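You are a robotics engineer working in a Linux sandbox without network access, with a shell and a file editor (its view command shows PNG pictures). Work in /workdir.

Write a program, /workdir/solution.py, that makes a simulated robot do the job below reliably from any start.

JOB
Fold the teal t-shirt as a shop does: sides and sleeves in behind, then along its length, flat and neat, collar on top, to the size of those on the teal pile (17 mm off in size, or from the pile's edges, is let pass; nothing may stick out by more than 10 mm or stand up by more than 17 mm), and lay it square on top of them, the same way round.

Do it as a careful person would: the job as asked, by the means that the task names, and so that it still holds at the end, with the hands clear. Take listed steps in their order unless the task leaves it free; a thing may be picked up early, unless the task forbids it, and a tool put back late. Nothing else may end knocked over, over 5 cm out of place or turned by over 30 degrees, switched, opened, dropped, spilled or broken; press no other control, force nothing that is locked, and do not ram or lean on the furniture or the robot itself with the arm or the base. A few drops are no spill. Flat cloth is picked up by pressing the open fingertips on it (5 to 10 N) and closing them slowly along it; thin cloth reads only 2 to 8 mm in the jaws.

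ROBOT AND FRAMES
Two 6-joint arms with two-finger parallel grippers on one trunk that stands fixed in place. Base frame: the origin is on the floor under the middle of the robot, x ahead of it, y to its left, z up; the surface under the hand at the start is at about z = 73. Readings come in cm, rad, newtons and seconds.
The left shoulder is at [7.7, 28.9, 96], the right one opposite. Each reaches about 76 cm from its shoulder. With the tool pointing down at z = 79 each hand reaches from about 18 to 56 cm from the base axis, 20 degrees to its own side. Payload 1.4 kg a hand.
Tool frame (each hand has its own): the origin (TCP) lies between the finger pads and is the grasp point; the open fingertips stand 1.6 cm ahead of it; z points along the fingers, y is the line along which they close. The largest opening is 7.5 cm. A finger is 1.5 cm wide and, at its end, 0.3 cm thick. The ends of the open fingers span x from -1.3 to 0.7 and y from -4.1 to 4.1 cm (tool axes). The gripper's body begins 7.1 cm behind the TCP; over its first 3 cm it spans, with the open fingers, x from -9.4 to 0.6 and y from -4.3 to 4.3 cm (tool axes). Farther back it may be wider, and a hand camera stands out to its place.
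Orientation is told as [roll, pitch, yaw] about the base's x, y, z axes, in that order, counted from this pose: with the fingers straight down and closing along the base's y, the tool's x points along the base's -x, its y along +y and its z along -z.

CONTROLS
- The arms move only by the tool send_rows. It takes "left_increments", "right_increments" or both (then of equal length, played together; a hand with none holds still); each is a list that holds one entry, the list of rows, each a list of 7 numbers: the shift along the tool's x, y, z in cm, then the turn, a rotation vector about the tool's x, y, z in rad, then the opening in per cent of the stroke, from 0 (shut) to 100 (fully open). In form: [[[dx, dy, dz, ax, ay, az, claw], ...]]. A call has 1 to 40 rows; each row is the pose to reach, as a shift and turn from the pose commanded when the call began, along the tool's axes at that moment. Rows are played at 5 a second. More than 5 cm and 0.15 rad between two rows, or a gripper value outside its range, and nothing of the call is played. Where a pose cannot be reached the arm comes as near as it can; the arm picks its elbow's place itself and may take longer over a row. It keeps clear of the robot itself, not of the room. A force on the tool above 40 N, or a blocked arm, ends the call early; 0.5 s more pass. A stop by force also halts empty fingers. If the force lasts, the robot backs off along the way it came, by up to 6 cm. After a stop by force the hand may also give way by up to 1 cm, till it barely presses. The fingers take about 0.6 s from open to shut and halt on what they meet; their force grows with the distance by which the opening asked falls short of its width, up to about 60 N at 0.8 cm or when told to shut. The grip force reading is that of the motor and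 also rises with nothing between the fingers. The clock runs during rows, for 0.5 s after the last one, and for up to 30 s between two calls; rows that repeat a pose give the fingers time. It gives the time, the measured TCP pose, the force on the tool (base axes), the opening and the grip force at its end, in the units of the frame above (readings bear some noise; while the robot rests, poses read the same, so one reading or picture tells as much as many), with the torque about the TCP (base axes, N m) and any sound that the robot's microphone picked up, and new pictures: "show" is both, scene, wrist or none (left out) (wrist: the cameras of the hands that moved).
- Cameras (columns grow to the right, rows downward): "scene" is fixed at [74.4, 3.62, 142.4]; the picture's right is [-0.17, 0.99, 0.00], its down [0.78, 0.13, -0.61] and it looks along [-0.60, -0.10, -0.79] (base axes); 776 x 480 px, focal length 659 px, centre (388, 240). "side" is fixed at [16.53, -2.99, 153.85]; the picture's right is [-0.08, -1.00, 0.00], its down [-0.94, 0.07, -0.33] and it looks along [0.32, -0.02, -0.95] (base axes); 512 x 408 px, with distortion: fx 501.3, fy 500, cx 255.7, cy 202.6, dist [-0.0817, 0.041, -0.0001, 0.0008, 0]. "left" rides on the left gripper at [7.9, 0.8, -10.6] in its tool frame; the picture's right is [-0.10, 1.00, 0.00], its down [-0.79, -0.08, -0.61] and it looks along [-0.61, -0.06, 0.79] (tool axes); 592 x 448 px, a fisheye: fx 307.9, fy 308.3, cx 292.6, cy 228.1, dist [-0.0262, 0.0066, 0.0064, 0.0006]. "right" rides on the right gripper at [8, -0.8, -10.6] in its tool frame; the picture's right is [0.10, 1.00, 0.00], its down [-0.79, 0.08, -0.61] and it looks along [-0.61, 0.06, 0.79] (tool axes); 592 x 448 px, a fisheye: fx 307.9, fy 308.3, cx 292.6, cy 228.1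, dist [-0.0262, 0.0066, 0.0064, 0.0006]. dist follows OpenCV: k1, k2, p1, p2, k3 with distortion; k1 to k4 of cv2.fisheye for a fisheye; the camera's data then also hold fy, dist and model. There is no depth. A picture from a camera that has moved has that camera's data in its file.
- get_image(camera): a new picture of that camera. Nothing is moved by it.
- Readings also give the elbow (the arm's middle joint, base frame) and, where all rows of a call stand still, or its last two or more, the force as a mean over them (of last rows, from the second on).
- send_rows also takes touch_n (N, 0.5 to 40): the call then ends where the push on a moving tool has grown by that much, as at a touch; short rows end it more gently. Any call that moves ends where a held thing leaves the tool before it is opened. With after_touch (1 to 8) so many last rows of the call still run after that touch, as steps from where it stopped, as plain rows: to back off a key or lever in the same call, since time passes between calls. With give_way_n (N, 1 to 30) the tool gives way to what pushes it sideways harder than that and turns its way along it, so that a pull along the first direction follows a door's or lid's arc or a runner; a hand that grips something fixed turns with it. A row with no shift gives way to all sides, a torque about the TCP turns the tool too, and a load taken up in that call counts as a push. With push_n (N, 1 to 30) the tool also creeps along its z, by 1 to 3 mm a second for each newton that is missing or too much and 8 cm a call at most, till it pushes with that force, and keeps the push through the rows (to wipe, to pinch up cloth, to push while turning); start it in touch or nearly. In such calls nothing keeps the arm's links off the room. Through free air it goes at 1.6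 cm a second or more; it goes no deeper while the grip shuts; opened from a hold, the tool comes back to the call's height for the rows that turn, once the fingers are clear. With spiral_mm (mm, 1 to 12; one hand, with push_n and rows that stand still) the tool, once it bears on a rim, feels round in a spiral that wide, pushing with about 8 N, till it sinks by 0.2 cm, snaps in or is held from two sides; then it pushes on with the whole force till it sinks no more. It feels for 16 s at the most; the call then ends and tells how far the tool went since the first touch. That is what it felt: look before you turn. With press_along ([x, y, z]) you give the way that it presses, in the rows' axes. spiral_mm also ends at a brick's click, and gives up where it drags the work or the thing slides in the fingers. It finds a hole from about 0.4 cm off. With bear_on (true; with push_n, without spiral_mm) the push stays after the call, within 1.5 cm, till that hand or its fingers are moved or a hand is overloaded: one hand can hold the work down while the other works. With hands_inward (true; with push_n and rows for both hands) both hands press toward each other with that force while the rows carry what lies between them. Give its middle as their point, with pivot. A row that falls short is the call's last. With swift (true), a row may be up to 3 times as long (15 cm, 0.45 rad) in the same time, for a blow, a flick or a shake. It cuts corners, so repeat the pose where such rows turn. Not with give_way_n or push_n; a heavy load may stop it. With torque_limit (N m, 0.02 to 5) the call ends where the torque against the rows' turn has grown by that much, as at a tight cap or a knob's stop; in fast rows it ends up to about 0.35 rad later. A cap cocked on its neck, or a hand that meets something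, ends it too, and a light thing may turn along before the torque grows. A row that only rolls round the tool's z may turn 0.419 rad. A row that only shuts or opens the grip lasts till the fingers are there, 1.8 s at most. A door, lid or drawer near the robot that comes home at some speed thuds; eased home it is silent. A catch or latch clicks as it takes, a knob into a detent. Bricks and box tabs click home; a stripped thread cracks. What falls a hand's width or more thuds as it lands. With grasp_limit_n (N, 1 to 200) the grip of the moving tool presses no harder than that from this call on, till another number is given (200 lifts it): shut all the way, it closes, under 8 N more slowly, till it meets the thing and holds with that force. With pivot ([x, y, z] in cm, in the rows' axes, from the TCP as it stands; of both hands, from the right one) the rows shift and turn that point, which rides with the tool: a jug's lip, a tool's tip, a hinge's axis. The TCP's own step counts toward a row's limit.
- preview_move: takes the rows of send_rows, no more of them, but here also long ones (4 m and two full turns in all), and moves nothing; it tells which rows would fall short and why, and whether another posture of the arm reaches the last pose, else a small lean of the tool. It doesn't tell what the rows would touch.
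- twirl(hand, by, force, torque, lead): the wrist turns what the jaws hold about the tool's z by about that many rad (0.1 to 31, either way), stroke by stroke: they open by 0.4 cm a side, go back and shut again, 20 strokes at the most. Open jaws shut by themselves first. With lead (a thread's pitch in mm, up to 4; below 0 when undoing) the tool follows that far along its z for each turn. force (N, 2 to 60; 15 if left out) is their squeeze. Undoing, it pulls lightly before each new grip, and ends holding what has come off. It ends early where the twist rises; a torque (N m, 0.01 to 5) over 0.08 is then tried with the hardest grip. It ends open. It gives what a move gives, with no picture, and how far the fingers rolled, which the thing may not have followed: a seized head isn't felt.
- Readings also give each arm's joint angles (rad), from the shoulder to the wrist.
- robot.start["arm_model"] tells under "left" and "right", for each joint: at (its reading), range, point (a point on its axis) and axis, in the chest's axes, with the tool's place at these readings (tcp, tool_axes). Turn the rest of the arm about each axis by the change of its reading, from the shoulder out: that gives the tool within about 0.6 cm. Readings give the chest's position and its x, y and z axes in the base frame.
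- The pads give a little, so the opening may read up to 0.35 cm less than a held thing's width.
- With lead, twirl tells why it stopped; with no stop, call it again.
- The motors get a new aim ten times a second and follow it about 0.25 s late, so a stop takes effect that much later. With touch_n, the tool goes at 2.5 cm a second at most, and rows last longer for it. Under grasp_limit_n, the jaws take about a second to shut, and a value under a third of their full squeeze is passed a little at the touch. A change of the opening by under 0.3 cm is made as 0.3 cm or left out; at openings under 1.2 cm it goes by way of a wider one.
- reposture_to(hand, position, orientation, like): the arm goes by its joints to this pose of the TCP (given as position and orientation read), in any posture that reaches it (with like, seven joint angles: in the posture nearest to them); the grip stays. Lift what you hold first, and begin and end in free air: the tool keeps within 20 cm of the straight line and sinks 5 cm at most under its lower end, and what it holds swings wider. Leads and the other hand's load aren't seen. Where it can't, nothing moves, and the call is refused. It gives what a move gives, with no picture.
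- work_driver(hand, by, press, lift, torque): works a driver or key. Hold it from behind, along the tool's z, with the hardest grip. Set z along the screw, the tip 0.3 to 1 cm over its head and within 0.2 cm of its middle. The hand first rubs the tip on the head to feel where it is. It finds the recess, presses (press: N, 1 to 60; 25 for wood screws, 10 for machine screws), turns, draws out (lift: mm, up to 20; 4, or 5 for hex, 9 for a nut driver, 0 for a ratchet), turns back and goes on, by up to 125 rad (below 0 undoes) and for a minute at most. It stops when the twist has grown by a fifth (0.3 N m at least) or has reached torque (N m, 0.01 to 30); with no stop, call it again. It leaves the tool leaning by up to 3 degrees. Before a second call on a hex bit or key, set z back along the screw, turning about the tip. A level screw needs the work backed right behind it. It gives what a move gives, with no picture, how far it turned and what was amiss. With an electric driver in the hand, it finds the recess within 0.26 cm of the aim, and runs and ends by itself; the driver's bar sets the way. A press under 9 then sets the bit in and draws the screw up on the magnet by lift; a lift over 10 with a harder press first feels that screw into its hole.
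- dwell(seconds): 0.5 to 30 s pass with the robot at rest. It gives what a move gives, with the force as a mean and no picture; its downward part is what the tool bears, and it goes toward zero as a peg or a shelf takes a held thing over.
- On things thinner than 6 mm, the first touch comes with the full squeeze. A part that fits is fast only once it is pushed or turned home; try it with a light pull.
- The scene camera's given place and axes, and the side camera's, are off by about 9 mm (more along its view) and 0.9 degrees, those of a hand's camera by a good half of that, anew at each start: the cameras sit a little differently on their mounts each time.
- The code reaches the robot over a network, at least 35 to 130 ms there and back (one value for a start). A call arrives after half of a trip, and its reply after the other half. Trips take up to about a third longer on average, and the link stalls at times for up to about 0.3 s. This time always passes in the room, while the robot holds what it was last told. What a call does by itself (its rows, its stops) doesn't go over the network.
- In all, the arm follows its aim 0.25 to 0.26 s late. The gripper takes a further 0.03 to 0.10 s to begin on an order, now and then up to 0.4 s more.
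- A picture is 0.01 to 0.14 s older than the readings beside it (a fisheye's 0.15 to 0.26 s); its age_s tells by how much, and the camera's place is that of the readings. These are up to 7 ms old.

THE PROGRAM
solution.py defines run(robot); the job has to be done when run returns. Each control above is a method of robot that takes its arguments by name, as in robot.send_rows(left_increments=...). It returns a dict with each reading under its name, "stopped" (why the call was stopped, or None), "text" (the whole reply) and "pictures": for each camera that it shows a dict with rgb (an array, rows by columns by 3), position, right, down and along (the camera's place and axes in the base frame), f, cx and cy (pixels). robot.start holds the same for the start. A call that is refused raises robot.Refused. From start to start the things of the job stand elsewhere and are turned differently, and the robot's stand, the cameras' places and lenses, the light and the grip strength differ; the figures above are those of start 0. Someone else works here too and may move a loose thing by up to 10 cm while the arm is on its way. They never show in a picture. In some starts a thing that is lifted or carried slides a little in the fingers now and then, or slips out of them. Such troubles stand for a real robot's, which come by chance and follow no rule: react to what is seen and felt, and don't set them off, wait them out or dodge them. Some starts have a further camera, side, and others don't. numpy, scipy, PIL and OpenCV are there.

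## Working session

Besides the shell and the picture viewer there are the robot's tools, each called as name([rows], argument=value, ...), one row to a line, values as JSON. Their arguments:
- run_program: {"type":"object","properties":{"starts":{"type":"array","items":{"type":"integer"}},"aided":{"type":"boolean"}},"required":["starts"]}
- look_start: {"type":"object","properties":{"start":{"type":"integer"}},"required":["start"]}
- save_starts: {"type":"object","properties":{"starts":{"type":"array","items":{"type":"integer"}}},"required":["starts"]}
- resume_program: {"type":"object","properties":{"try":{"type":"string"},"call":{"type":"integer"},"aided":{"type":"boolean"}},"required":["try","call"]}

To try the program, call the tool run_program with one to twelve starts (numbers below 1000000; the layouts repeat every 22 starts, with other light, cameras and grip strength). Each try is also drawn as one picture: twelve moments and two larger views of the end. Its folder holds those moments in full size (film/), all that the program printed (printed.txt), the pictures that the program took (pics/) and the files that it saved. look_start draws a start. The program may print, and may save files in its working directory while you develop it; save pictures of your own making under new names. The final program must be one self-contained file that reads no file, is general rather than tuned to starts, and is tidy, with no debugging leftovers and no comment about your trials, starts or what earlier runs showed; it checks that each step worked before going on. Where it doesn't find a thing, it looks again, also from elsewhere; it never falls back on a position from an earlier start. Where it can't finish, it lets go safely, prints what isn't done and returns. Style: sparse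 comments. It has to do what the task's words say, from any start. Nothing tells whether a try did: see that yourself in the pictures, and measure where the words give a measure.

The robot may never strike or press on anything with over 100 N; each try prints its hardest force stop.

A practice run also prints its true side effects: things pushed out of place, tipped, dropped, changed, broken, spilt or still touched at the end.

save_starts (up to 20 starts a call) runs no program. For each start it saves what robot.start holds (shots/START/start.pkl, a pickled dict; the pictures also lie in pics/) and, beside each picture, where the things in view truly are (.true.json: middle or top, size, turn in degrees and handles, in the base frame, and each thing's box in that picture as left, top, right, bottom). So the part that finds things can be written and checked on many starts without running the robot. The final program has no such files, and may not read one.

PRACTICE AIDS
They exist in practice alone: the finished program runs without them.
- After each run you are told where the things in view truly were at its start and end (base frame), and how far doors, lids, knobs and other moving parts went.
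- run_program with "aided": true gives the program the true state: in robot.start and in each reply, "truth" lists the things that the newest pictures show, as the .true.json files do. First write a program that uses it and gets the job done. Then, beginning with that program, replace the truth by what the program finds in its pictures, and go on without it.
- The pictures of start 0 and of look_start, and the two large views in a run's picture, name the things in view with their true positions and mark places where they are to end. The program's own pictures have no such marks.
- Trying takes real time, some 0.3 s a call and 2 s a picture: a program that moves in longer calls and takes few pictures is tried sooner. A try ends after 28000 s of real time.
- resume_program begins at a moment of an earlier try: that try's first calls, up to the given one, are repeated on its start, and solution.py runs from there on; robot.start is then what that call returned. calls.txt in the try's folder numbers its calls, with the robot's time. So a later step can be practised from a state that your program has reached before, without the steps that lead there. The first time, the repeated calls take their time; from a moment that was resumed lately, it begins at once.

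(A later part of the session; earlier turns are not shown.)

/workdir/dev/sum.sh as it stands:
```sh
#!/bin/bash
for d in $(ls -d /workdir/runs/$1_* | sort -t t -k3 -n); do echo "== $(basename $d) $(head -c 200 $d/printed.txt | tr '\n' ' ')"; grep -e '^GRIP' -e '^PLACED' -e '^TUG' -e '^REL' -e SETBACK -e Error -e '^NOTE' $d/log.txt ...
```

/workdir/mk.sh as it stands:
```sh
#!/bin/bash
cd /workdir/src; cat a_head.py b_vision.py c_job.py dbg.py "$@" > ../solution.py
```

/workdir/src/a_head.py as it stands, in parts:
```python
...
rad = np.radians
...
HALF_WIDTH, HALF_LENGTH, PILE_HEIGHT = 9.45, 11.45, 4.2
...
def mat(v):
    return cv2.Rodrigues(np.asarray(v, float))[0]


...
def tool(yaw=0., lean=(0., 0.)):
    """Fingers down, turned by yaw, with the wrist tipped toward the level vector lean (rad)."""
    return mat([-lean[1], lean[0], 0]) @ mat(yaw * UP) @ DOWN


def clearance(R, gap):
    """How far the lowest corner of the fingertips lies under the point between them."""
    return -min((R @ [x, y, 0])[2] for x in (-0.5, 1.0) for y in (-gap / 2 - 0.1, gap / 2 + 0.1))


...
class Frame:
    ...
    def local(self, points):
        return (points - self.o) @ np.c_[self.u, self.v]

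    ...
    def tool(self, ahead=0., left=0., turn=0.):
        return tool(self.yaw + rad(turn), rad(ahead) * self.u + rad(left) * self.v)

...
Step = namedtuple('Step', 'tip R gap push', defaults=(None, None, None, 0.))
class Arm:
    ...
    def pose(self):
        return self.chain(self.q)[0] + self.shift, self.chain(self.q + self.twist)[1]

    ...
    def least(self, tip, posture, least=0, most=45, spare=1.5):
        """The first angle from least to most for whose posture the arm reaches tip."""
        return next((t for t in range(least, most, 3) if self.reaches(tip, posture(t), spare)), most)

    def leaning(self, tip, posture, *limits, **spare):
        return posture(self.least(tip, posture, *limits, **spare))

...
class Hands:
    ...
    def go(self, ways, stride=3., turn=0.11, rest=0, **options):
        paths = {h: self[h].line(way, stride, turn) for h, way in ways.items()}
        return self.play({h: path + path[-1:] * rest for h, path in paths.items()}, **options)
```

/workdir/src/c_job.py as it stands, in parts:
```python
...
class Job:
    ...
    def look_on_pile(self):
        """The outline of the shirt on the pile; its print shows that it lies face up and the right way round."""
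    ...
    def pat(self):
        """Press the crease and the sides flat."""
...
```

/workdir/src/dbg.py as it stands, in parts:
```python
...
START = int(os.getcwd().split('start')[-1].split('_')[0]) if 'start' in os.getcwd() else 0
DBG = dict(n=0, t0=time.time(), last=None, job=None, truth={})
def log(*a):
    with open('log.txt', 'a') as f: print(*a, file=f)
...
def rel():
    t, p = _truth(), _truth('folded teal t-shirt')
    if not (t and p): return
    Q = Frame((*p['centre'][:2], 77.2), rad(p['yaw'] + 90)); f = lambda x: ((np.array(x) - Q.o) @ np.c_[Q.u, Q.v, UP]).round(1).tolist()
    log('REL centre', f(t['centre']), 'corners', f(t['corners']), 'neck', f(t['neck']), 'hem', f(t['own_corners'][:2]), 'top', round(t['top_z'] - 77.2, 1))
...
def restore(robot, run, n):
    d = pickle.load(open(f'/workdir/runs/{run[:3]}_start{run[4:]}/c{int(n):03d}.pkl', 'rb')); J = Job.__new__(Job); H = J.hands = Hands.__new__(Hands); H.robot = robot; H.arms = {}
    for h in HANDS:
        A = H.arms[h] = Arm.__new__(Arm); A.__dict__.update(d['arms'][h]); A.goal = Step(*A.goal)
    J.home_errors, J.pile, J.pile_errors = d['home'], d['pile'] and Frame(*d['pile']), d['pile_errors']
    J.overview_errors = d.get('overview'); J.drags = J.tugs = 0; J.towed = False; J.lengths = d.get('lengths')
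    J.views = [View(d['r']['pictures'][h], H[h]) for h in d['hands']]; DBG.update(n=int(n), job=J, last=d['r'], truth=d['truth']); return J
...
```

```bash
cd /workdir; bash dev/sum.sh 041; python3 dev/t37.py 041 -1 >/dev/null; python3 dev/t38.py 041; cat dev/t48.py | head -30
```

```text
== 041_start72 The shirt is folded and lies on the pile. 
GRIP [  8.01 -26.95] -31.2 w [18.0, 18.5, 18.7]
PLACED tow [0.18 0.14] -2.6 edges [0.52 0.5  0.8  0.85] | centre [-1.5, 0.6, 1.2] neck [10.3, 0.3, 0.1] top 3.9
PLACED pat [0.06 0.51] -1.9 edges [0.65 0.01 0.72 1.18] | centre [-1.5, 0.7, 1.1] neck [10.2, 0.3, 0.1] top 3.3
== 041_start128 The shirt is folded and lies on the pile. 
GRIP [ 12.33 -26.01] -33.7 w [17.3, 18.8, 19.0]
PLACED tow [ 1.55 -1.08] -5.0 edges [-0.94  2.55  2.27 -0.78] | centre [0.1, -0.8, 1.1] neck [11.0, -0.3, 1.2] top 3.4
TUG 1 [[-7.2, 5.7], [-8.8, 5.6], [-10.4, 5.5]]
PLACED tug [-0.2  -0.57] 3.1 edges [0.58 1.27 0.08 0.78] | centre [-2.0, -0.4, 1.1] neck [8.6, 2.0, 1.4] top 3.4
PLACED pat [-0.33 -0.61] 3.8 edges [1.   1.14 0.43 0.85] | centre [-2.0, -0.4, 1.1] neck [8.6, 2.0, 1.5] top 3.2
== 041_start129 The shirt is folded and lies on the pile. 
GRIP [  9.62 -27.74] -39.4 w [18.4, 19.2, 17.8]
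PLACED tow [0.51 0.34] -2.4 edges [-0.16  0.78  0.93  1.06] | centre [-1.0, 0.3, 1.2] neck [10.5, 0.6, 0.1] top 3.0
PLACED pat [0.51 0.5 ] -1.8 edges [-0.2   0.56  0.91  1.25] | centre [-0.9, 0.2, 1.1] neck [10.4, 0.6, 0.1] top 2.9
== 041_start283 The shirt is folded and lies on the pile. 
GRIP [ 10.96 -26.08] -36.4 w [17.8, 18.6, 16.1]
PLACED tow [0.44 0.89] 1.0 edges [ 0.07 -0.78  1.29  1.22] | centre [-1.0, 0.9, 1.3] neck [11.0, 1.3, 0.7] top 3.1
PLACED pat [0.49 1.06] 1.3 edges [ 0.11 -0.94  1.4   1.39] | centre [-1.0, 0.8, 1.2] neck [10.9, 1.4, 0.7] top 3.0
== 041_start290 The shirt is folded and lies on the pile. 
GRIP [  9.08 -28.56] -40.1 w [17.6, 18.4, 17.9]
PLACED tow [ 0.43 -0.7 ] -4.8 edges [-0.01  1.44  1.18 -0.58] | centre [-0.4, -0.7, 1.3] neck [10.7, -0.9, 0.1] top 3.4
TUG 1 [[-7.8, 6.2], [-8.7, 6.1], [-9.5, 6.1]]
PLACED tug [ 0.01 -0.64] -0.6 edges [ 0.45  0.9   0.56 -0.47] | centre [-0.9, -0.8, 1.3] neck [10.1, -0.2, 0.1] top 3.4
PLACED pat [ 0.17 -0.43] -0.6 edges [ 0.3   0.7   0.78 -0.21] | centre [-0.9, -0.8, 1.2] neck [10.1, -0.2, 0.1] top 3.3
== 041_start292 The shirt is folded and lies on the pile. 
GRIP [  5.65 -29.01] -43.8 w [16.9, 19.0, 16.6]
PLACED tow [-0.04 -0.44] -5.4 edges [0.33 1.96 0.45 0.59] | centre [-1.2, 0.1, 1.2] neck [9.9, -0.4, 0.1] top 3.6
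TUG 1 [[-8.0, 6.7], [-9.0, 6.2], [-10.0, 5.7]]
PLACED tug [-0.3  -0.31] -1.3 edges [ 0.42  1.57 -0.16  0.58] | centre [-1.8, 0.0, 1.2] neck [9.1, 0.5, 0.2] top 3.5
TUG 1 [[-8.9, 5.5], [-9.6, 5.2], [-10.4, 5.0]]
PLACED tug [-0.81 -0.22] 2.2 edges [ 1.56  1.09 -0.43  1.04] | centre [-2.5, -0.0, 1.2] neck [8.3, 1.3, 0.5] top 3.8
PLACED pat [-0.98 -0.07] 2.6 edges [ 1.64  0.83 -0.41  1.2 ] | centre [-2.5, -0.1, 1.1] neck [8.3, 1.4, 0.5] top 3.6
== 041_start296 The shirt is folded and lies on the pile. 
GRIP [ 10.91 -27.6 ] -32.7 w [17.2, 18.4, 18.1]
PLACED tow [ 0.53 -0.23] -3.1 edges [-0.02  0.71  1.39 -0.34] | centre [0.5, -0.8, 1.2] neck [11.3, -1.9, 0.0] top 3.3
PLACED pat [ 0.79 -0.14] -2.8 edges [-0.32  0.74  1.65 -0.13] | centre [0.5, -0.8, 1.2] neck [11.2, -1.9, 0.0] top 3.2
== 041_start313 Not done: the shirt lies on the pile, but a part of it sticks out 
GRIP [ 10.09 -26.74] -33.2 w [18.2, 20.3, 18.4]
PLACED tow [ 0.35 -0.07] -1.4 edges [0.38 0.79 1.02 0.73] | centre [-0.6, -0.4, 1.2] neck [11.1, 0.4, 0.1] top 3.5
PLACED pat [ 0.21 -0.  ] -1.1 edges [0.48 0.76 0.86 0.77] | centre [-0.6, -0.4, 1.1] neck [11.1, 0.4, 0.1] top 3.2
SETBACK Impasse('the shirt lies on the pile, but a part of it sticks out')
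== 041_start319 The shirt is folded and lies on the pile. 
GRIP [  5.13 -28.33] -33.5 w [17.6, 18.5, 18.1]
PLACED tow [-0.63 -0.16] -6.9 edges [ 1.32  1.02  0.1  -0.04] | centre [-1.4, -0.8, 1.3] neck [9.8, -2.9, 0.4] top 3.3
PLACED pat [-0.5   0.13] -6.7 edges [1.28 0.8  0.23 0.28] | centre [-1.4, -0.8, 1.2] neck [9.6, -3.0, 0.3] top 3.1
== 041_start323 The shirt is folded and lies on the pile. 
GRIP [  6.82 -28.14] -31.3 w [19.3, 19.8, 18.4]
PLACED tow [ 0.   -0.44] -5.3 edges [0.73 2.09 0.94 0.55] | centre [-1.8, -0.2, 1.2] neck [10.3, -2.1, 0.1] top 3.5
TUG 1 [[-8.5, 7.3], [-9.4, 6.6], [-10.4, 6.0]]
PLACED tug [-1.03 -0.33] 2.3 edges [ 2.15  1.11 -0.11  0.95] | centre [-2.7, -0.6, 1.2] neck [9.5, -1.0, 0.1] top 3.4
TUG 1 [[-11.0, 5.6], [-10.4, 6.6], [-9.8, 7.7]]
SETBACK Setback('the cloth is not in the fingers')
PLACED tug [-1.36  0.24] 5.1 edges [ 1.93  0.55 -0.43  1.32] | centre [-3.2, -0.3, 1.1] neck [8.6, 0.1, 0.1] top 3.2
TUG 1 [[-10.6, 6.2], [-10.0, 7.3], [-9.4, 8.4]]
PLACED pat [-1.33  0.72] -0.1 edges [ 1.87  0.12 -0.83  1.18] | centre [-3.1, 0.2, 1.0] neck [8.7, -0.1, 0.1] top 3.1
== 041_start327 The shirt is folded and lies on the pile. 
SETBACK Setback('the cloth is not in the fingers')
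GRIP [ 10.   -26.64] -30.1 w [17.7, 19.4, 19.8]
PLACED tow [0.58 0.25] 0.4 edges [-0.23  0.44  1.01  1.03] | centre [-1.0, 0.3, 1.2] neck [11.2, -0.6, 0.1] top 4.2
PLACED pat [0.64 0.32] 0.4 edges [-0.31  0.38  1.07  1.08] | centre [-0.9, 0.3, 1.2] neck [11.2, -0.6, 0.1] top 3.9
== 041_start329 The shirt is folded and lies on the pile. 
GRIP [ 11.05 -26.32] -28.2 w [17.1, 17.5, 17.7]
PLACED tow [ 0.24 -0.83] -3.7 edges [ 0.47  1.17  1.27 -0.61] | centre [-0.1, -1.1, 1.2] neck [11.5, -2.2, -0.1] top 3.4
PLACED pat [ 0.41 -0.85] -3.3 edges [ 0.31  1.19  1.3  -0.59] | centre [-0.2, -1.1, 1.2] neck [11.5, -2.2, -0.1] top 3.3
041_72 before [  7.4 -28.3] -29(-31 -27) after [-0.7  0.2] yaw 0.9 (side -0.7 end 2.9) corner [-10.7   9.4] pile [0. 0.] 0.0 P [47. 41.] 12 bulge 2.7
041_128 before [ 10.5 -23.9] -30(-30 -30) after [-0.4 -1.1] yaw -4.6 (side -4.4 end -4.8) corner [-9.5  7.8] pile [-0.   0.1] 0.0 P [44. 48.] 331 bulge 2.7
041_129 before [  8.2 -27.5] -38(-38 -38) after [-0.6  0.4] yaw 2.0 (side 2.5 end 1.3) corner [-11.    8.7] pile [-0.1  0.1] 0.0 P [34. 49.] 31 bulge 2.7
041_283 before [  9.7 -25.7] -36(-37 -34) after [-0.3  0.9] yaw 4.2 (side 3.8 end 4.7) corner [-11.1   8.5] pile [-0.1  0.1] 0.0 P [34. 49.] 31 bulge 2.7
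041_290 before [  8.5 -28. ] 51(51 51) after [-0.1 -0.3] yaw -2.3 (side -2.1 end -2.5) corner [-10.    8.2] pile [-0.2  0.2] 1.0 P [40. 60.] 18 bulge 2.7
041_292 before [  5.4 -29.6] 48(49 47) after [-0.4 -0.2] yaw -1.6 (side -2.6 end -0.2) corner [-10.4   8.5] pile [0. 0.] 0.0 P [47. 41.] 12 bulge 2.7
041_296 before [  9.8 -26.9] -33(-33 -32) after [ 0.4 -0.5] yaw -2.1 (side -2.0 end -2.2) corner [-9.3  7.9] pile [-0.2  0.2] 1.0 P [41. 60.] 2 bulge 2.7
041_313 before [  9.4 -26.2] -32(-33 -32) after [-0.   0.2] yaw 1.3 (side 0.9 end 1.9) corner [-10.2   8.7] pile [-0.   0.1] 0.0 P [47. 45.] 331 bulge 2.7
041_319 before [  4.4 -27.2] -34(-34 -33) after [-1.5  0.3] yaw -5.3 (side -5.3 end -5.4) corner [-11.    9.3] pile [-0.5  1. ] 4.0 P [53. 46.] 15 bulge 2.7
041_323 before [  6.8 -28.6] -28(-28 -28) after [-1.  0.] yaw -1.2 (side -1.2 end -1.1) corner [-11.1   8.8] pile [0. 0.] 0.0 P [49. 42.] 9 bulge 2.7
041_327 before [  8.7 -26.2] -32(-32 -31) after [-0.3  0.2] yaw 1.8 (side 1.2 end 2.4) corner [-10.4   8.9] pile [-0.1  0.1] 0.0 P [34. 49.] 31 bulge 2.7
041_329 before [ 10.2 -25.7] -28(-28 -28) after [ 0.3 -0.9] yaw -2.4 (side -1.9 end -3.0) corner [-9.8  7.6] pile [-0.2  0.2] 2.0 P [45. 47.] 339 bulge 2.7
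exec(open('/workdir/dev/off.py').read())
import ast
def nums(s): return np.array([float(x) for x in re.findall(r'-?\d+\.?\d*(?:e-?\d+)?',s)])
for run in sum((runs(r) for r in sys.argv[1].split(',')),[]):
    T=open(path(run)+'/log.txt').read(); out=[]
    blocks=re.split(r'(?m)^(?=#\d+ )',T)
    for i,b in enumerate(blocks):
        if not(b.startswith('#') and b.split()[1]=='fold_side' and 'FIT aim' in b): continue
        stage=re.search(r'FIT aim (\w+)',b).group(1); hand='r' if stage=='flat' else 'l'; k=1 if stage=='flat' else 0; g=1 if stage=='flat' else -1
        hem=np.array(ast.literal_eval(re.search(r'T (\[\[.*?\]\])',b).group(1))[k])
        def H(b):
            m=re.search(r'^ +'+hand+r' \[(.*?)\] err \[(.*?)\].* w (\S+)',b,re.M); return nums(m.group(1)),nums(m.group(2)),float(m.group(3))
        try:
            p,e,w=H(blocks[i+1]); p2,e2,w2=H(blocks[i+4])
            nx=next(c for c in blocks[i+1:] if 'FIT find_shirt' in c); c=ast.literal_eval(re.search(r'corners (\[\[.*\]\])',nx).group(1))[k]; z=ast.literal_eval(re.search(r'T (\[\[.*?\]\])',nx).group(1))[k][2]-73
        except Exception as ex: out.append('--'); continue
        out.append('%s outer-edge %5.1f du %4.1f ez %5.2f ev %5.2f drift %5.2f w %.2f -> v %5.1f z %.1f'%(hand,g*(p[1]-hem[1])+2.25,p[0]-hem[0],e[2],g*e[1],g*(p2[1]-p[1]),w2,g*c[1],z))
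    print(run.ljust(8),' | '.join(out))
```

View /workdir/dev/m.png

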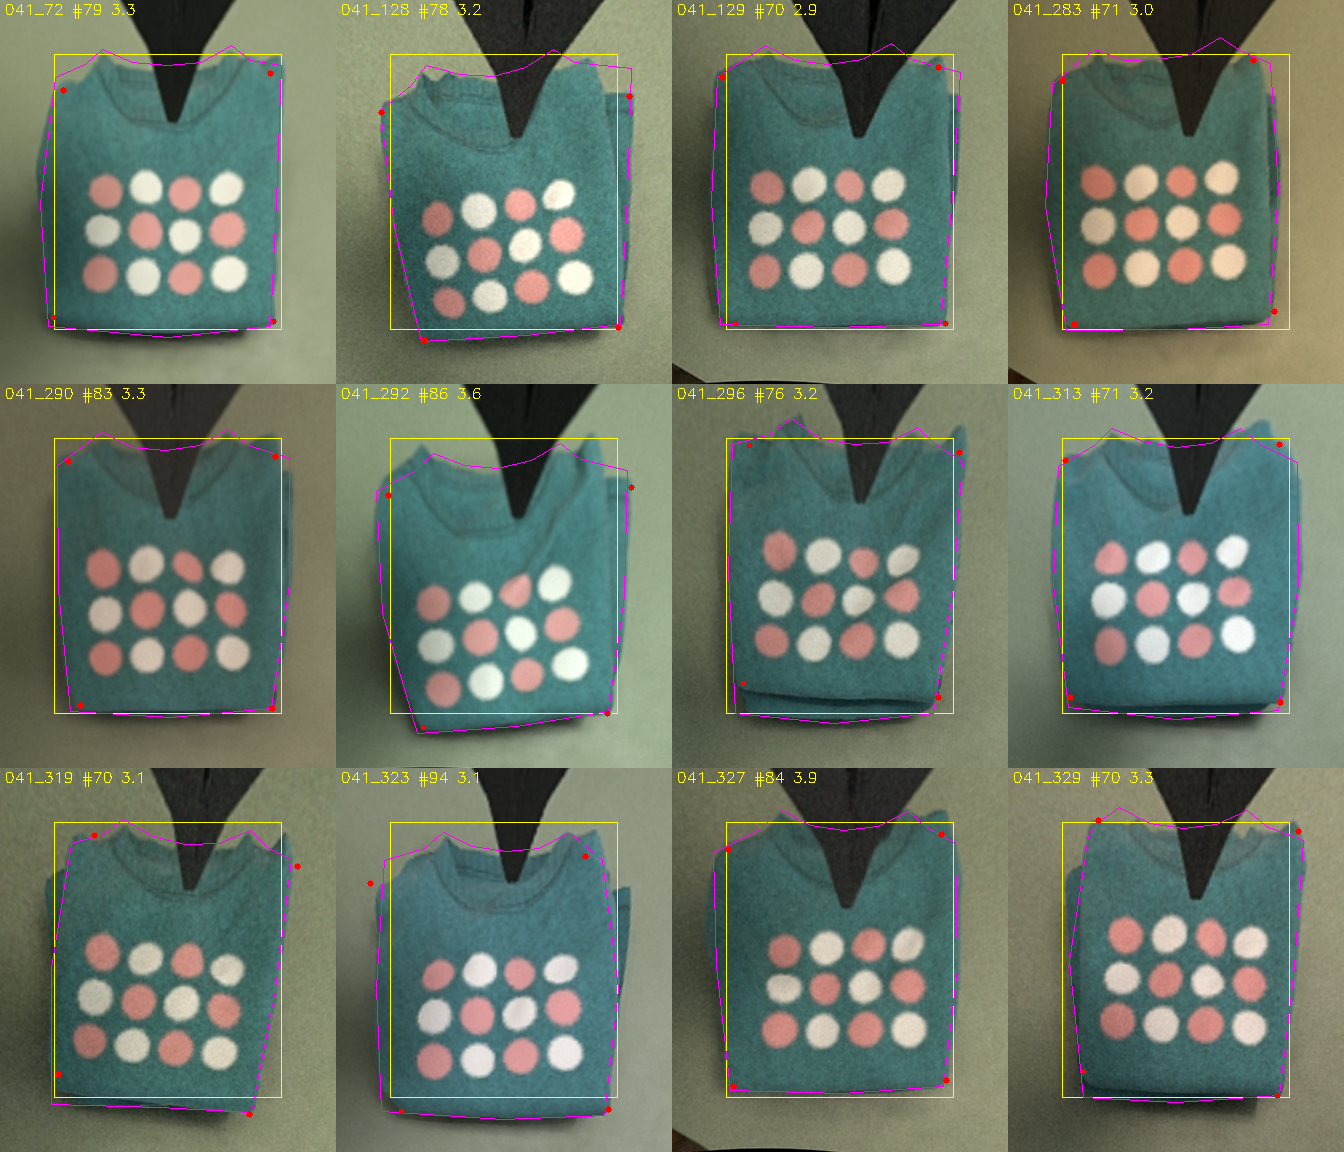

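```bash
cd /workdir; for s in 128 323 319 292; do echo == $s; grep -E '^#|PLACED|GRIP' runs/041_start$s/log.txt | tail -42 | cut -c1-60 | awk '{printf "%s %s; ", $1,$2} END{print ""}'; done; cat src/x13.py; sed -n 1,12p runs/041_start128/calls.txt | cut -c1-150; cat dev/pp.py
```

```text
== 128
#42 slide; #43 slide; #44 slide; #45 slide; #46 slide; #47 hover; #48 hover; #49 hover; #50 survey; #51 hover; #52 hover; GRIP [; #53 scoop; #54 scoop; #55 scoop; #56 scoop; #57 scoop; #58 draw; #59 draw; #60 draw; #61 hover; PLACED tow; #62 scoop; #63 scoop; #64 scoop; #65 scoop; #66 scoop; #67 draw; #68 draw; #69 hover; PLACED tug; #70 pat; #71 pat; #72 pat; #73 pat; #74 pat; #75 pat; #76 pat; #77 pat; #78 hover; PLACED pat; #79 go_home; 
== 323
#58 scoop; #59 draw; #60 draw; #61 draw; #62 hover; PLACED tow; #63 scoop; #64 scoop; #65 scoop; #66 scoop; #67 scoop; #68 draw; #69 draw; #70 hover; PLACED tug; #71 scoop; #72 scoop; #73 scoop; #74 scoop; #75 scoop; #76 let_go; #77 let_go; #78 hover; PLACED tug; #79 scoop; #80 scoop; #81 scoop; #82 scoop; #83 scoop; #84 draw; #85 draw; #86 pat; #87 pat; #88 pat; #89 pat; #90 pat; #91 pat; #92 pat; #93 pat; #94 hover; PLACED pat; #95 go_home; 
== 319
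#33 pinch; #34 pinch; #35 fold_length; #36 fold_length; #37 fold_length; #38 go_home; #39 go_home; #40 find_pile; #41 slide; #42 slide; #43 slide; #44 slide; #45 slide; #46 slide; #47 hover; #48 hover; #49 hover; #50 survey; #51 hover; #52 hover; GRIP [; #53 scoop; #54 scoop; #55 scoop; #56 scoop; #57 scoop; #58 draw; #59 draw; #60 draw; #61 hover; PLACED tow; #62 pat; #63 pat; #64 pat; #65 pat; #66 pat; #67 pat; #68 pat; #69 pat; #70 hover; PLACED pat; #71 go_home; 
== 292
#51 hover; #52 hover; GRIP [; #53 scoop; #54 scoop; #55 scoop; #56 scoop; #57 scoop; #58 draw; #59 draw; #60 draw; #61 hover; PLACED tow; #62 scoop; #63 scoop; #64 scoop; #65 scoop; #66 scoop; #67 draw; #68 draw; #69 hover; PLACED tug; #70 scoop; #71 scoop; #72 scoop; #73 scoop; #74 scoop; #75 draw; #76 draw; #77 hover; PLACED tug; #78 pat; #79 pat; #80 pat; #81 pat; #82 pat; #83 pat; #84 pat; #85 pat; #86 hover; PLACED pat; #87 go_home; 


def note(J, packet, tag):
    P = J.pile; M = packet.middle(); C = P.local(packet.frame(*packet.corners.T))
    log('PLACED', tag, P.local(M.o), np.degrees(M.yaw - P.yaw).round(1), 'edges', np.r_[-C.min(0), C.max(0)] - [HALF_LENGTH, HALF_WIDTH] * 2); rel()
_look0 = Job.look_on_pile
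def _look(self):
    try: packet = _look0(self)
    except Setback: rel(); raise
    note(self, packet, DBG.get('tag')); return packet
Job.look_on_pile = _look
_draw0 = Job.draw
def _draw(self, pin, side, keys):
    DBG['tag'] = 'tow' if len(keys) > 3 else 'tug'; log('TUG' if len(keys) == 3 else 'WAY', side, np.array(keys)[:, :2].round(1).tolist()); _draw0(self, pin, side, keys)
Job.draw = _draw
_tow0 = Job.tow
def _tow(self, packet):
    P = self.pile; S = packet.middle(); log('GRIP', P.local(S.o), np.degrees(S.yaw - P.yaw).round(1), 'w', [round(float(packet.edge(u, 1) + packet.edge(u, -1)), 1) for u in (23, 32, 42)]); _tow0(self, packet)
Job.tow = _tow
_pat0 = Job.pat
def _pat(self, spots):
    DBG['tag'] = 'pat'
    extra = [(-3, 5.5, 45), (-3, -5.5, -45), (6, -6, 45), (4, 5.5, -45)]
    for spot in spots + extra:
        _pat0(self, [spot]); self.hands.go({'left': [Step()]}, look=True); log('NOTE pat', spot, 'top', round(_truth()['top_z'] - 77.2, 1))
Job.pat = _pat
def mock_patch(M):
    global rel
    rel = lambda: None; DBG["mock"] = True
1 2.2 s send_rows
2 4.5 s send_rows
3 7.4 s send_rows
4 10.8 s send_rows
5 13.9 s send_rows
6 18.4 s send_rows
7 21.9 s send_rows
8 25.2 s send_rows
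9 32.0 s send_rows
10 35.2 s send_rows
11 36.6 s send_rows
12 40.6 s send_rows
import sys,pickle,cv2,numpy as np,glob,re
# pp.py cols width runs(013_43,...) tag[:nth]/cam,... [crop]
cols,w=int(sys.argv[1]),int(sys.argv[2]); ims=[]
for run in sys.argv[3].split(','):
  for d in sorted(glob.glob(f'/workdir/runs/{run[:3]}_start{run[4:] or "*"}'),key=lambda d:int(d.split('start')[1])):
    calls=re.findall(r'^#(\d+) (\S+)',open(d+'/log.txt').read(),re.M)
    for spec in sys.argv[4].split(','):
        spec,cams=spec.split('/'); tag,_,nth=spec.partition(':'); ns=[int(tag)] if tag.isdigit() else [int(n) for n,t in calls if t==tag and glob.glob(d+f'/c{int(n):03d}.pkl')]
        for c in cams:
            c={'l':'left','r':'right','s':'scene','d':'side'}[c]
            try: n=ns[int(nth or -1)]; r=pickle.load(open(d+f'/c{n:03d}.pkl','rb')); i=r['r']['pictures'][c]['rgb'][...,::-1].copy()
            except Exception: ims.append(np.zeros((10,w,3),np.uint8)); continue
            i=np.clip(i*(160/np.percentile(i,90)),0,255).astype(np.uint8)
            if len(sys.argv)>5 and c in('left','right'): x0,y0,x1,y1=map(int,sys.argv[5].split(',')); i=i[y0:y1,x0:x1]
            i=cv2.resize(i,(w,int(w*i.shape[0]/i.shape[1])),interpolation=cv2.INTER_AREA if w<i.shape[1] else cv2.INTER_CUBIC)
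            cv2.putText(i,f"{d.split('/')[-1].replace('start','')} #{n} {r['tag']} {c}",(4,14),0,0.45,(0,255,255),1); ims.append(i)
h=max(i.shape[0] for i in ims); out=np.zeros((h*((len(ims)+cols-1)//cols),w*cols,3),np.uint8)
for k,i in enumerate(ims): out[k//cols*h:k//cols*h+i.shape[0],k%cols*w:k%cols*w+w]=i
cv2.imwrite('/workdir/dev/m.png',out)
```

```bash
cd /workdir; cat > src/x16.py <<'E'

def shove(J, side, u, gap, turn, inset, z, look=True, roll=0):
    arm, P = J.hands['left'], J.pile
    R = arm.leaning(P(u, side * 14, 3), lambda t: mat(-side * rad(roll) * P.u) @ P.tool(-t, 0, turn), -6, 36)
    at = lambda v, z: P(u, side * (HALF_LENGTH - 2 + v), z + clearance(R, gap))
    J.hands.go({'left': [Step(at(4.5, 8), R, gap)]}, 4, 0.14)
    J.hands.go({'left': [Step(at(4.5, z))]}, 1.5, rest=1, look=look)
    J.hands.go({'left': [Step(at(-inset, z))]}, 0.6, rest=2, look=look)
    log('NOTE hand', P.local(arm.pose()[0]), arm.pose()[0][2] - P.o[2]); rel()
    J.hands.go({'left': [Step(at(1.5 - inset, z + 0.5)), Step(at(2 - inset, 8))]}, 1.5)
def experiment(robot):
    J = restore(robot, f'041_{START}', {128: 61, 323: 62, 292: 61, 319: 61}[START]); J.lengths = np.full(3, 30.); rel()
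    DBG['tag'] = 'push1'; shove(J, -1, 5, 6., -80, -0.9, -1.); J.look_on_pile()
    DBG['tag'] = 'push2'; shove(J, -1, 5, 6., -80, 0.3, 0.15); J.look_on_pile()
    J.pat(); J.look_on_pile()
E
./mk.sh x14.py x16.py; python3 - <<'E'
exec(open('/workdir/dev/off.py').read())
for s in (128,323,292,319):
    J=at(f'041_{s}',61 if s!=323 else 62); arm=J.hands['left']; P=J.pile
    for side in (-1,1):
        print(s,side,[(turn,arm.least(P(5,side*14,3),lambda t:P.tool(-t,0,turn),-6,45)) for turn in (-90,-80,-60,0,60,80,90)])
E
```

```text
128 -1 [(-90, 45), (-80, -6), (-60, -6), (0, -6), (60, -6), (80, -6), (90, -6)]
128 1 [(-90, 45), (-80, 45), (-60, 45), (0, 27), (60, 42), (80, 45), (90, 45)]
323 -1 [(-90, 6), (-80, 9), (-60, 12), (0, 15), (60, 6), (80, 3), (90, 0)]
323 1 [(-90, 6), (-80, 9), (-60, 12), (0, 21), (60, 18), (80, 15), (90, 15)]
292 -1 [(-90, 6), (-80, 6), (-60, 9), (0, 12), (60, 3), (80, 0), (90, 0)]
292 1 [(-90, 0), (-80, 3), (-60, 6), (0, 15), (60, 12), (80, 9), (90, 6)]
319 -1 [(-90, 12), (-80, 15), (-60, 18), (0, 21), (60, 12), (80, 9), (90, 9)]
319 1 [(-90, 12), (-80, 12), (-60, 18), (0, 24), (60, 24), (80, 21), (90, 18)]
```

```bash
cd /workdir; sed -i 's/6., -80,/6., 85,/' src/x16.py; ./mk.sh x14.py x16.py
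```

```text
(no output)
```

resume_program(try="041_start128", call=61, aided=true)

```text
start 128: the program ran to its end; ended at 235 s after 19 calls; force stops 0; side effects: none; picture: runs/042_start128/film.png
truly, at the start (base frame, cm): teal t-shirt middle [42.9, 5.2, 73.2], its own corners (two of the hem, then the upper outer ends) [[17.8, -8.3, 73.2], [22.1, 24.7, 73.2], [57.5, 28.8, 73.3], [51.0, -21.3, 73.3]], the middle of its top edge [63.0, 2.6, 73.2], 100% lying open; folded teal t-shirt middle [43.5, 47.5, 76.1], turned -119.0 degrees; folded teal t-shirt middle [43.8, 46.8, 74.0], turned -122.0 degrees
truly, at the end (base frame, cm): teal t-shirt middle [43.3, 47.6, 78.3], its own corners (two of the hem, then the upper outer ends) [[52.9, 44.5, 78.5], [49.1, 40.1, 78.0], [48.5, 50.5, 79.7], [41.9, 51.5, 78.2]], the middle of its top edge [53.5, 43.7, 78.7], 28% lying open; folded teal t-shirt middle [43.5, 48.2, 76.1], turned -116.0 degrees; folded teal t-shirt middle [43.9, 47.1, 74.0], turned -121.0 degrees
```

```bash
cd /workdir; d=$(ls -d runs/* | tail -1); echo $d; grep -v -e '^      d[uv]' -e '  T ' $d/log.txt | cut -c1-220
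```

```text
runs/042_start128
REL centre [0.1, -0.8, 1.1] corners [[-9.4, 7.7, 1.6], [-10.4, -8.6, 0.9], [8.3, -11.9, 0.1], [10.3, 8.0, 1.5]] neck [11.0, -0.3, 1.2] hem [[10.1, 0.6, 1.3], [8.6, -5.3, 0.8]] top 3.4
#62 shove t=188.4 real=899  
    l [40.36 34.07 85.3 ] err [-0.47 -0.09 -0.23] [-0.6  0.7 -1.6] F [8.7, 1.7, 0.0] w 6.01 g 0.1
#63 shove t=190.3 real=905  
    l [40.7  34.05 76.35] err [-0.13 -0.11 -0.17] [-0.2 -0.   0.3] F [0.6, 0.4, 3.5] w 6.01 g 0.1
#64 shove t=192.6 real=923  
    l [42.38 36.92 76.71] err [-0.2  -0.38  0.18] [-0.5  0.3 -0.6] F [-9.5, -3.8, 2.0] w 6.01 g 0.2
NOTE hand [  5.01 -10.78] -0.49164368528641944
REL centre [0.2, -0.6, 1.2] corners [[-9.5, 7.8, 1.5], [-10.1, -8.6, 1.2], [8.3, -11.1, -1.1], [10.3, 8.3, 1.5]] neck [11.1, 0.2, 1.4] hem [[10.1, 0.8, 1.4], [8.7, -4.6, 0.8]] top 3.5
#65 shove t=194.8 real=932  
    l [41.72 35.45 85.45] err [ 0.11 -0.1  -0.08] [-0.4 -0.1  0.4] F [-0.4, 2.4, -4.9] w 6.01 g 0.1
#66 hover t=198.4 real=937  
    l [38.79 51.45 97.83] err [-0.14  0.26  0.66] [ 0.7 -0.2 -0.2] F [-6.1, -2.9, -4.7] w 0.0 g 38.5
  FIT look_on_pile packet [14.92 63.52 77.2 ] -27.6 cpu 0.01
      view [-0. -0. -0.] [0. 0. 0.] agree 0.89
      neck err [-0.2 -0.1] corners [[42.5, 0.7], [41.2, -4.8], [35.9, 3.8], [29.5, 1.8]]
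PLACED push1 [ 0.82 -0.2 ] 0.5 edges [-0.02  0.44  1.8   0.06]
REL centre [0.1, -0.6, 1.1] corners [[-9.5, 7.8, 1.5], [-10.2, -8.7, 0.9], [8.3, -11.1, -1.3], [10.3, 8.3, 1.5]] neck [11.1, 0.2, 1.4] hem [[10.1, 0.8, 1.3], [8.6, -4.7, 0.8]] top 3.5
#67 shove t=201.3 real=940  
    l [40.46 34.12 85.34] err [-0.37 -0.04 -0.19] [-0.7  1.  -1.5] F [10.1, 3.3, 0.1] w 6.01 g 0.0
#68 shove t=203.4 real=943  
    l [40.87 34.12 77.59] err [ 0.04 -0.04 -0.08] [-0.1 -0.2  0.5] F [0.6, 0.6, 3.1] w 6.01 g 0.0
#69 shove t=206.0 real=953  
    l [42.95 38.07 77.78] err [-0.22 -0.28  0.1 ] [-0.5  0.2 -0.4] F [-9.3, -3.5, 1.4] w 6.01 g 0.1
NOTE hand [ 4.95 -9.5 ] 0.5796657246209662
REL centre [0.2, -0.6, 1.2] corners [[-9.5, 7.8, 1.5], [-10.1, -8.6, 1.1], [8.3, -11.0, -1.3], [10.3, 8.3, 1.5]] neck [11.1, 0.2, 1.4] hem [[10.1, 0.8, 1.3], [8.6, -4.7, 0.8]] top 3.5
#70 shove t=208.0 real=962  
    l [42.2  36.66 85.41] err [ 0.01  0.06 -0.12] [-0.2 -0.4  0.4] F [-0.1, 1.0, -4.2] w 6.01 g 0.2
#71 hover t=211.6 real=966  
    l [38.75 51.28 97.24] err [-0.19  0.09  0.07] [ 0.1  0.6 -0.3] F [2.9, 0.2, -3.5] w 0.0 g 38.8
  FIT look_on_pile packet [14.85 62.64 77.2 ] -26.4 cpu 0.01
      view [ 0.  0. -0.] [ 0.  0. -0.] agree 0.88
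      neck err [ 0.13 -0.19] corners [[42.1, 0.7], [40.8, -4.9], [35.6, 3.9], [29.2, 2.1]]
PLACED push2 [ 1.   -0.19] 0.5 edges [-0.04  0.42  2.21  0.17]
REL centre [0.1, -0.6, 1.1] corners [[-9.5, 7.8, 1.5], [-10.3, -8.6, 0.9], [8.3, -11.1, -1.3], [10.3, 8.3, 1.5]] neck [11.1, 0.2, 1.4] hem [[10.1, 0.8, 1.3], [8.7, -4.8, 0.8]] top 3.5
#72 pat t=213.2 real=967  
    l [32.29 49.05 84.47] err [-0.55 -0.15  0.17] [-1.5  0.9  0.4] F [0.1, 1.1, 2.3] w 5.54 g 0.1
#73 pat t=216.3 real=981  
    l [32.99 49.09 84.33] err [ 0.15 -0.11  0.02] [-0.1 -0.6  0.7] F [-1.5, -0.3, -3.4] w 5.54 g 0.0
#74 pat t=217.5 real=983  
    l [37.55 57.62 84.36] err [0.12 0.2  0.06] [ 0.1 -1.3  0.6] F [-8.9, -4.5, -0.9] w 5.54 g 0.0
#75 pat t=220.7 real=996  
    l [37.47 57.45 84.09] err [ 0.04  0.04 -0.21] [-0.1 -0.  -0.6] F [0.1, -0.5, -3.9] w 5.54 g 0.0
#76 pat t=222.5 real=998  
    l [43.18 55.44 84.86] err [-0.13  0.4   0.29] [ 0.5 -0.2 -1.3] F [-14.9, -5.6, -2.0] w 5.54 g 0.1
#77 pat t=225.9 real=1014  
    l [43.15 54.91 84.18] err [-0.17 -0.13 -0.39] [-0.3  0.6  0.4] F [0.5, 0.9, -4.0] w 5.54 g 0.2
#78 pat t=228.9 real=1018  
    l [37.82 45.12 84.92] err [-0.14 -0.31  0.23] [-0.1 -0.1  0.9] F [8.2, 1.3, -0.2] w 5.54 g 0.0
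#79 pat t=232.2 real=1030  
    l [38.03 45.43 84.67] err [ 0.07 -0.01 -0.02] [-0.3 -0.1 -0.5] F [-0.1, -0.8, -4.3] w 5.54 g 0.1
#80 hover t=234.8 real=1034  
    l [38.62 51.32 97.14] err [-0.32  0.13 -0.04] [0.3 0.4 0.4] F [-8.7, -5.0, -3.7] w 0.0 g 34.1
  FIT look_on_pile packet [14.39 62.99 77.2 ] -26.3 cpu 0.01
      view [ 0.  0. -0.] [ 0.  0. -0.] agree 0.86
      neck err [-0.2   0.04] corners [[42.7, 0.5], [41.3, -5.1], [36.1, 3.9], [29.8, 1.9]]
PLACED pat [ 0.67 -0.22] 0.9 edges [0.05 0.56 1.63 0.24]
REL centre [0.1, -0.6, 1.1] corners [[-9.6, 7.9, 1.3], [-10.3, -8.6, 0.4], [8.3, -11.1, -1.3], [10.1, 8.5, 1.4]] neck [11.0, 0.3, 1.5] hem [[10.1, 0.8, 1.3], [8.6, -4.8, 0.8]] top 3.4
```

```bash
cd /workdir; python3 dev/pp.py 3 520 042_128 63/l,64/l,66/l,68/l,69/l,80/l
```

```text
(no output)
```

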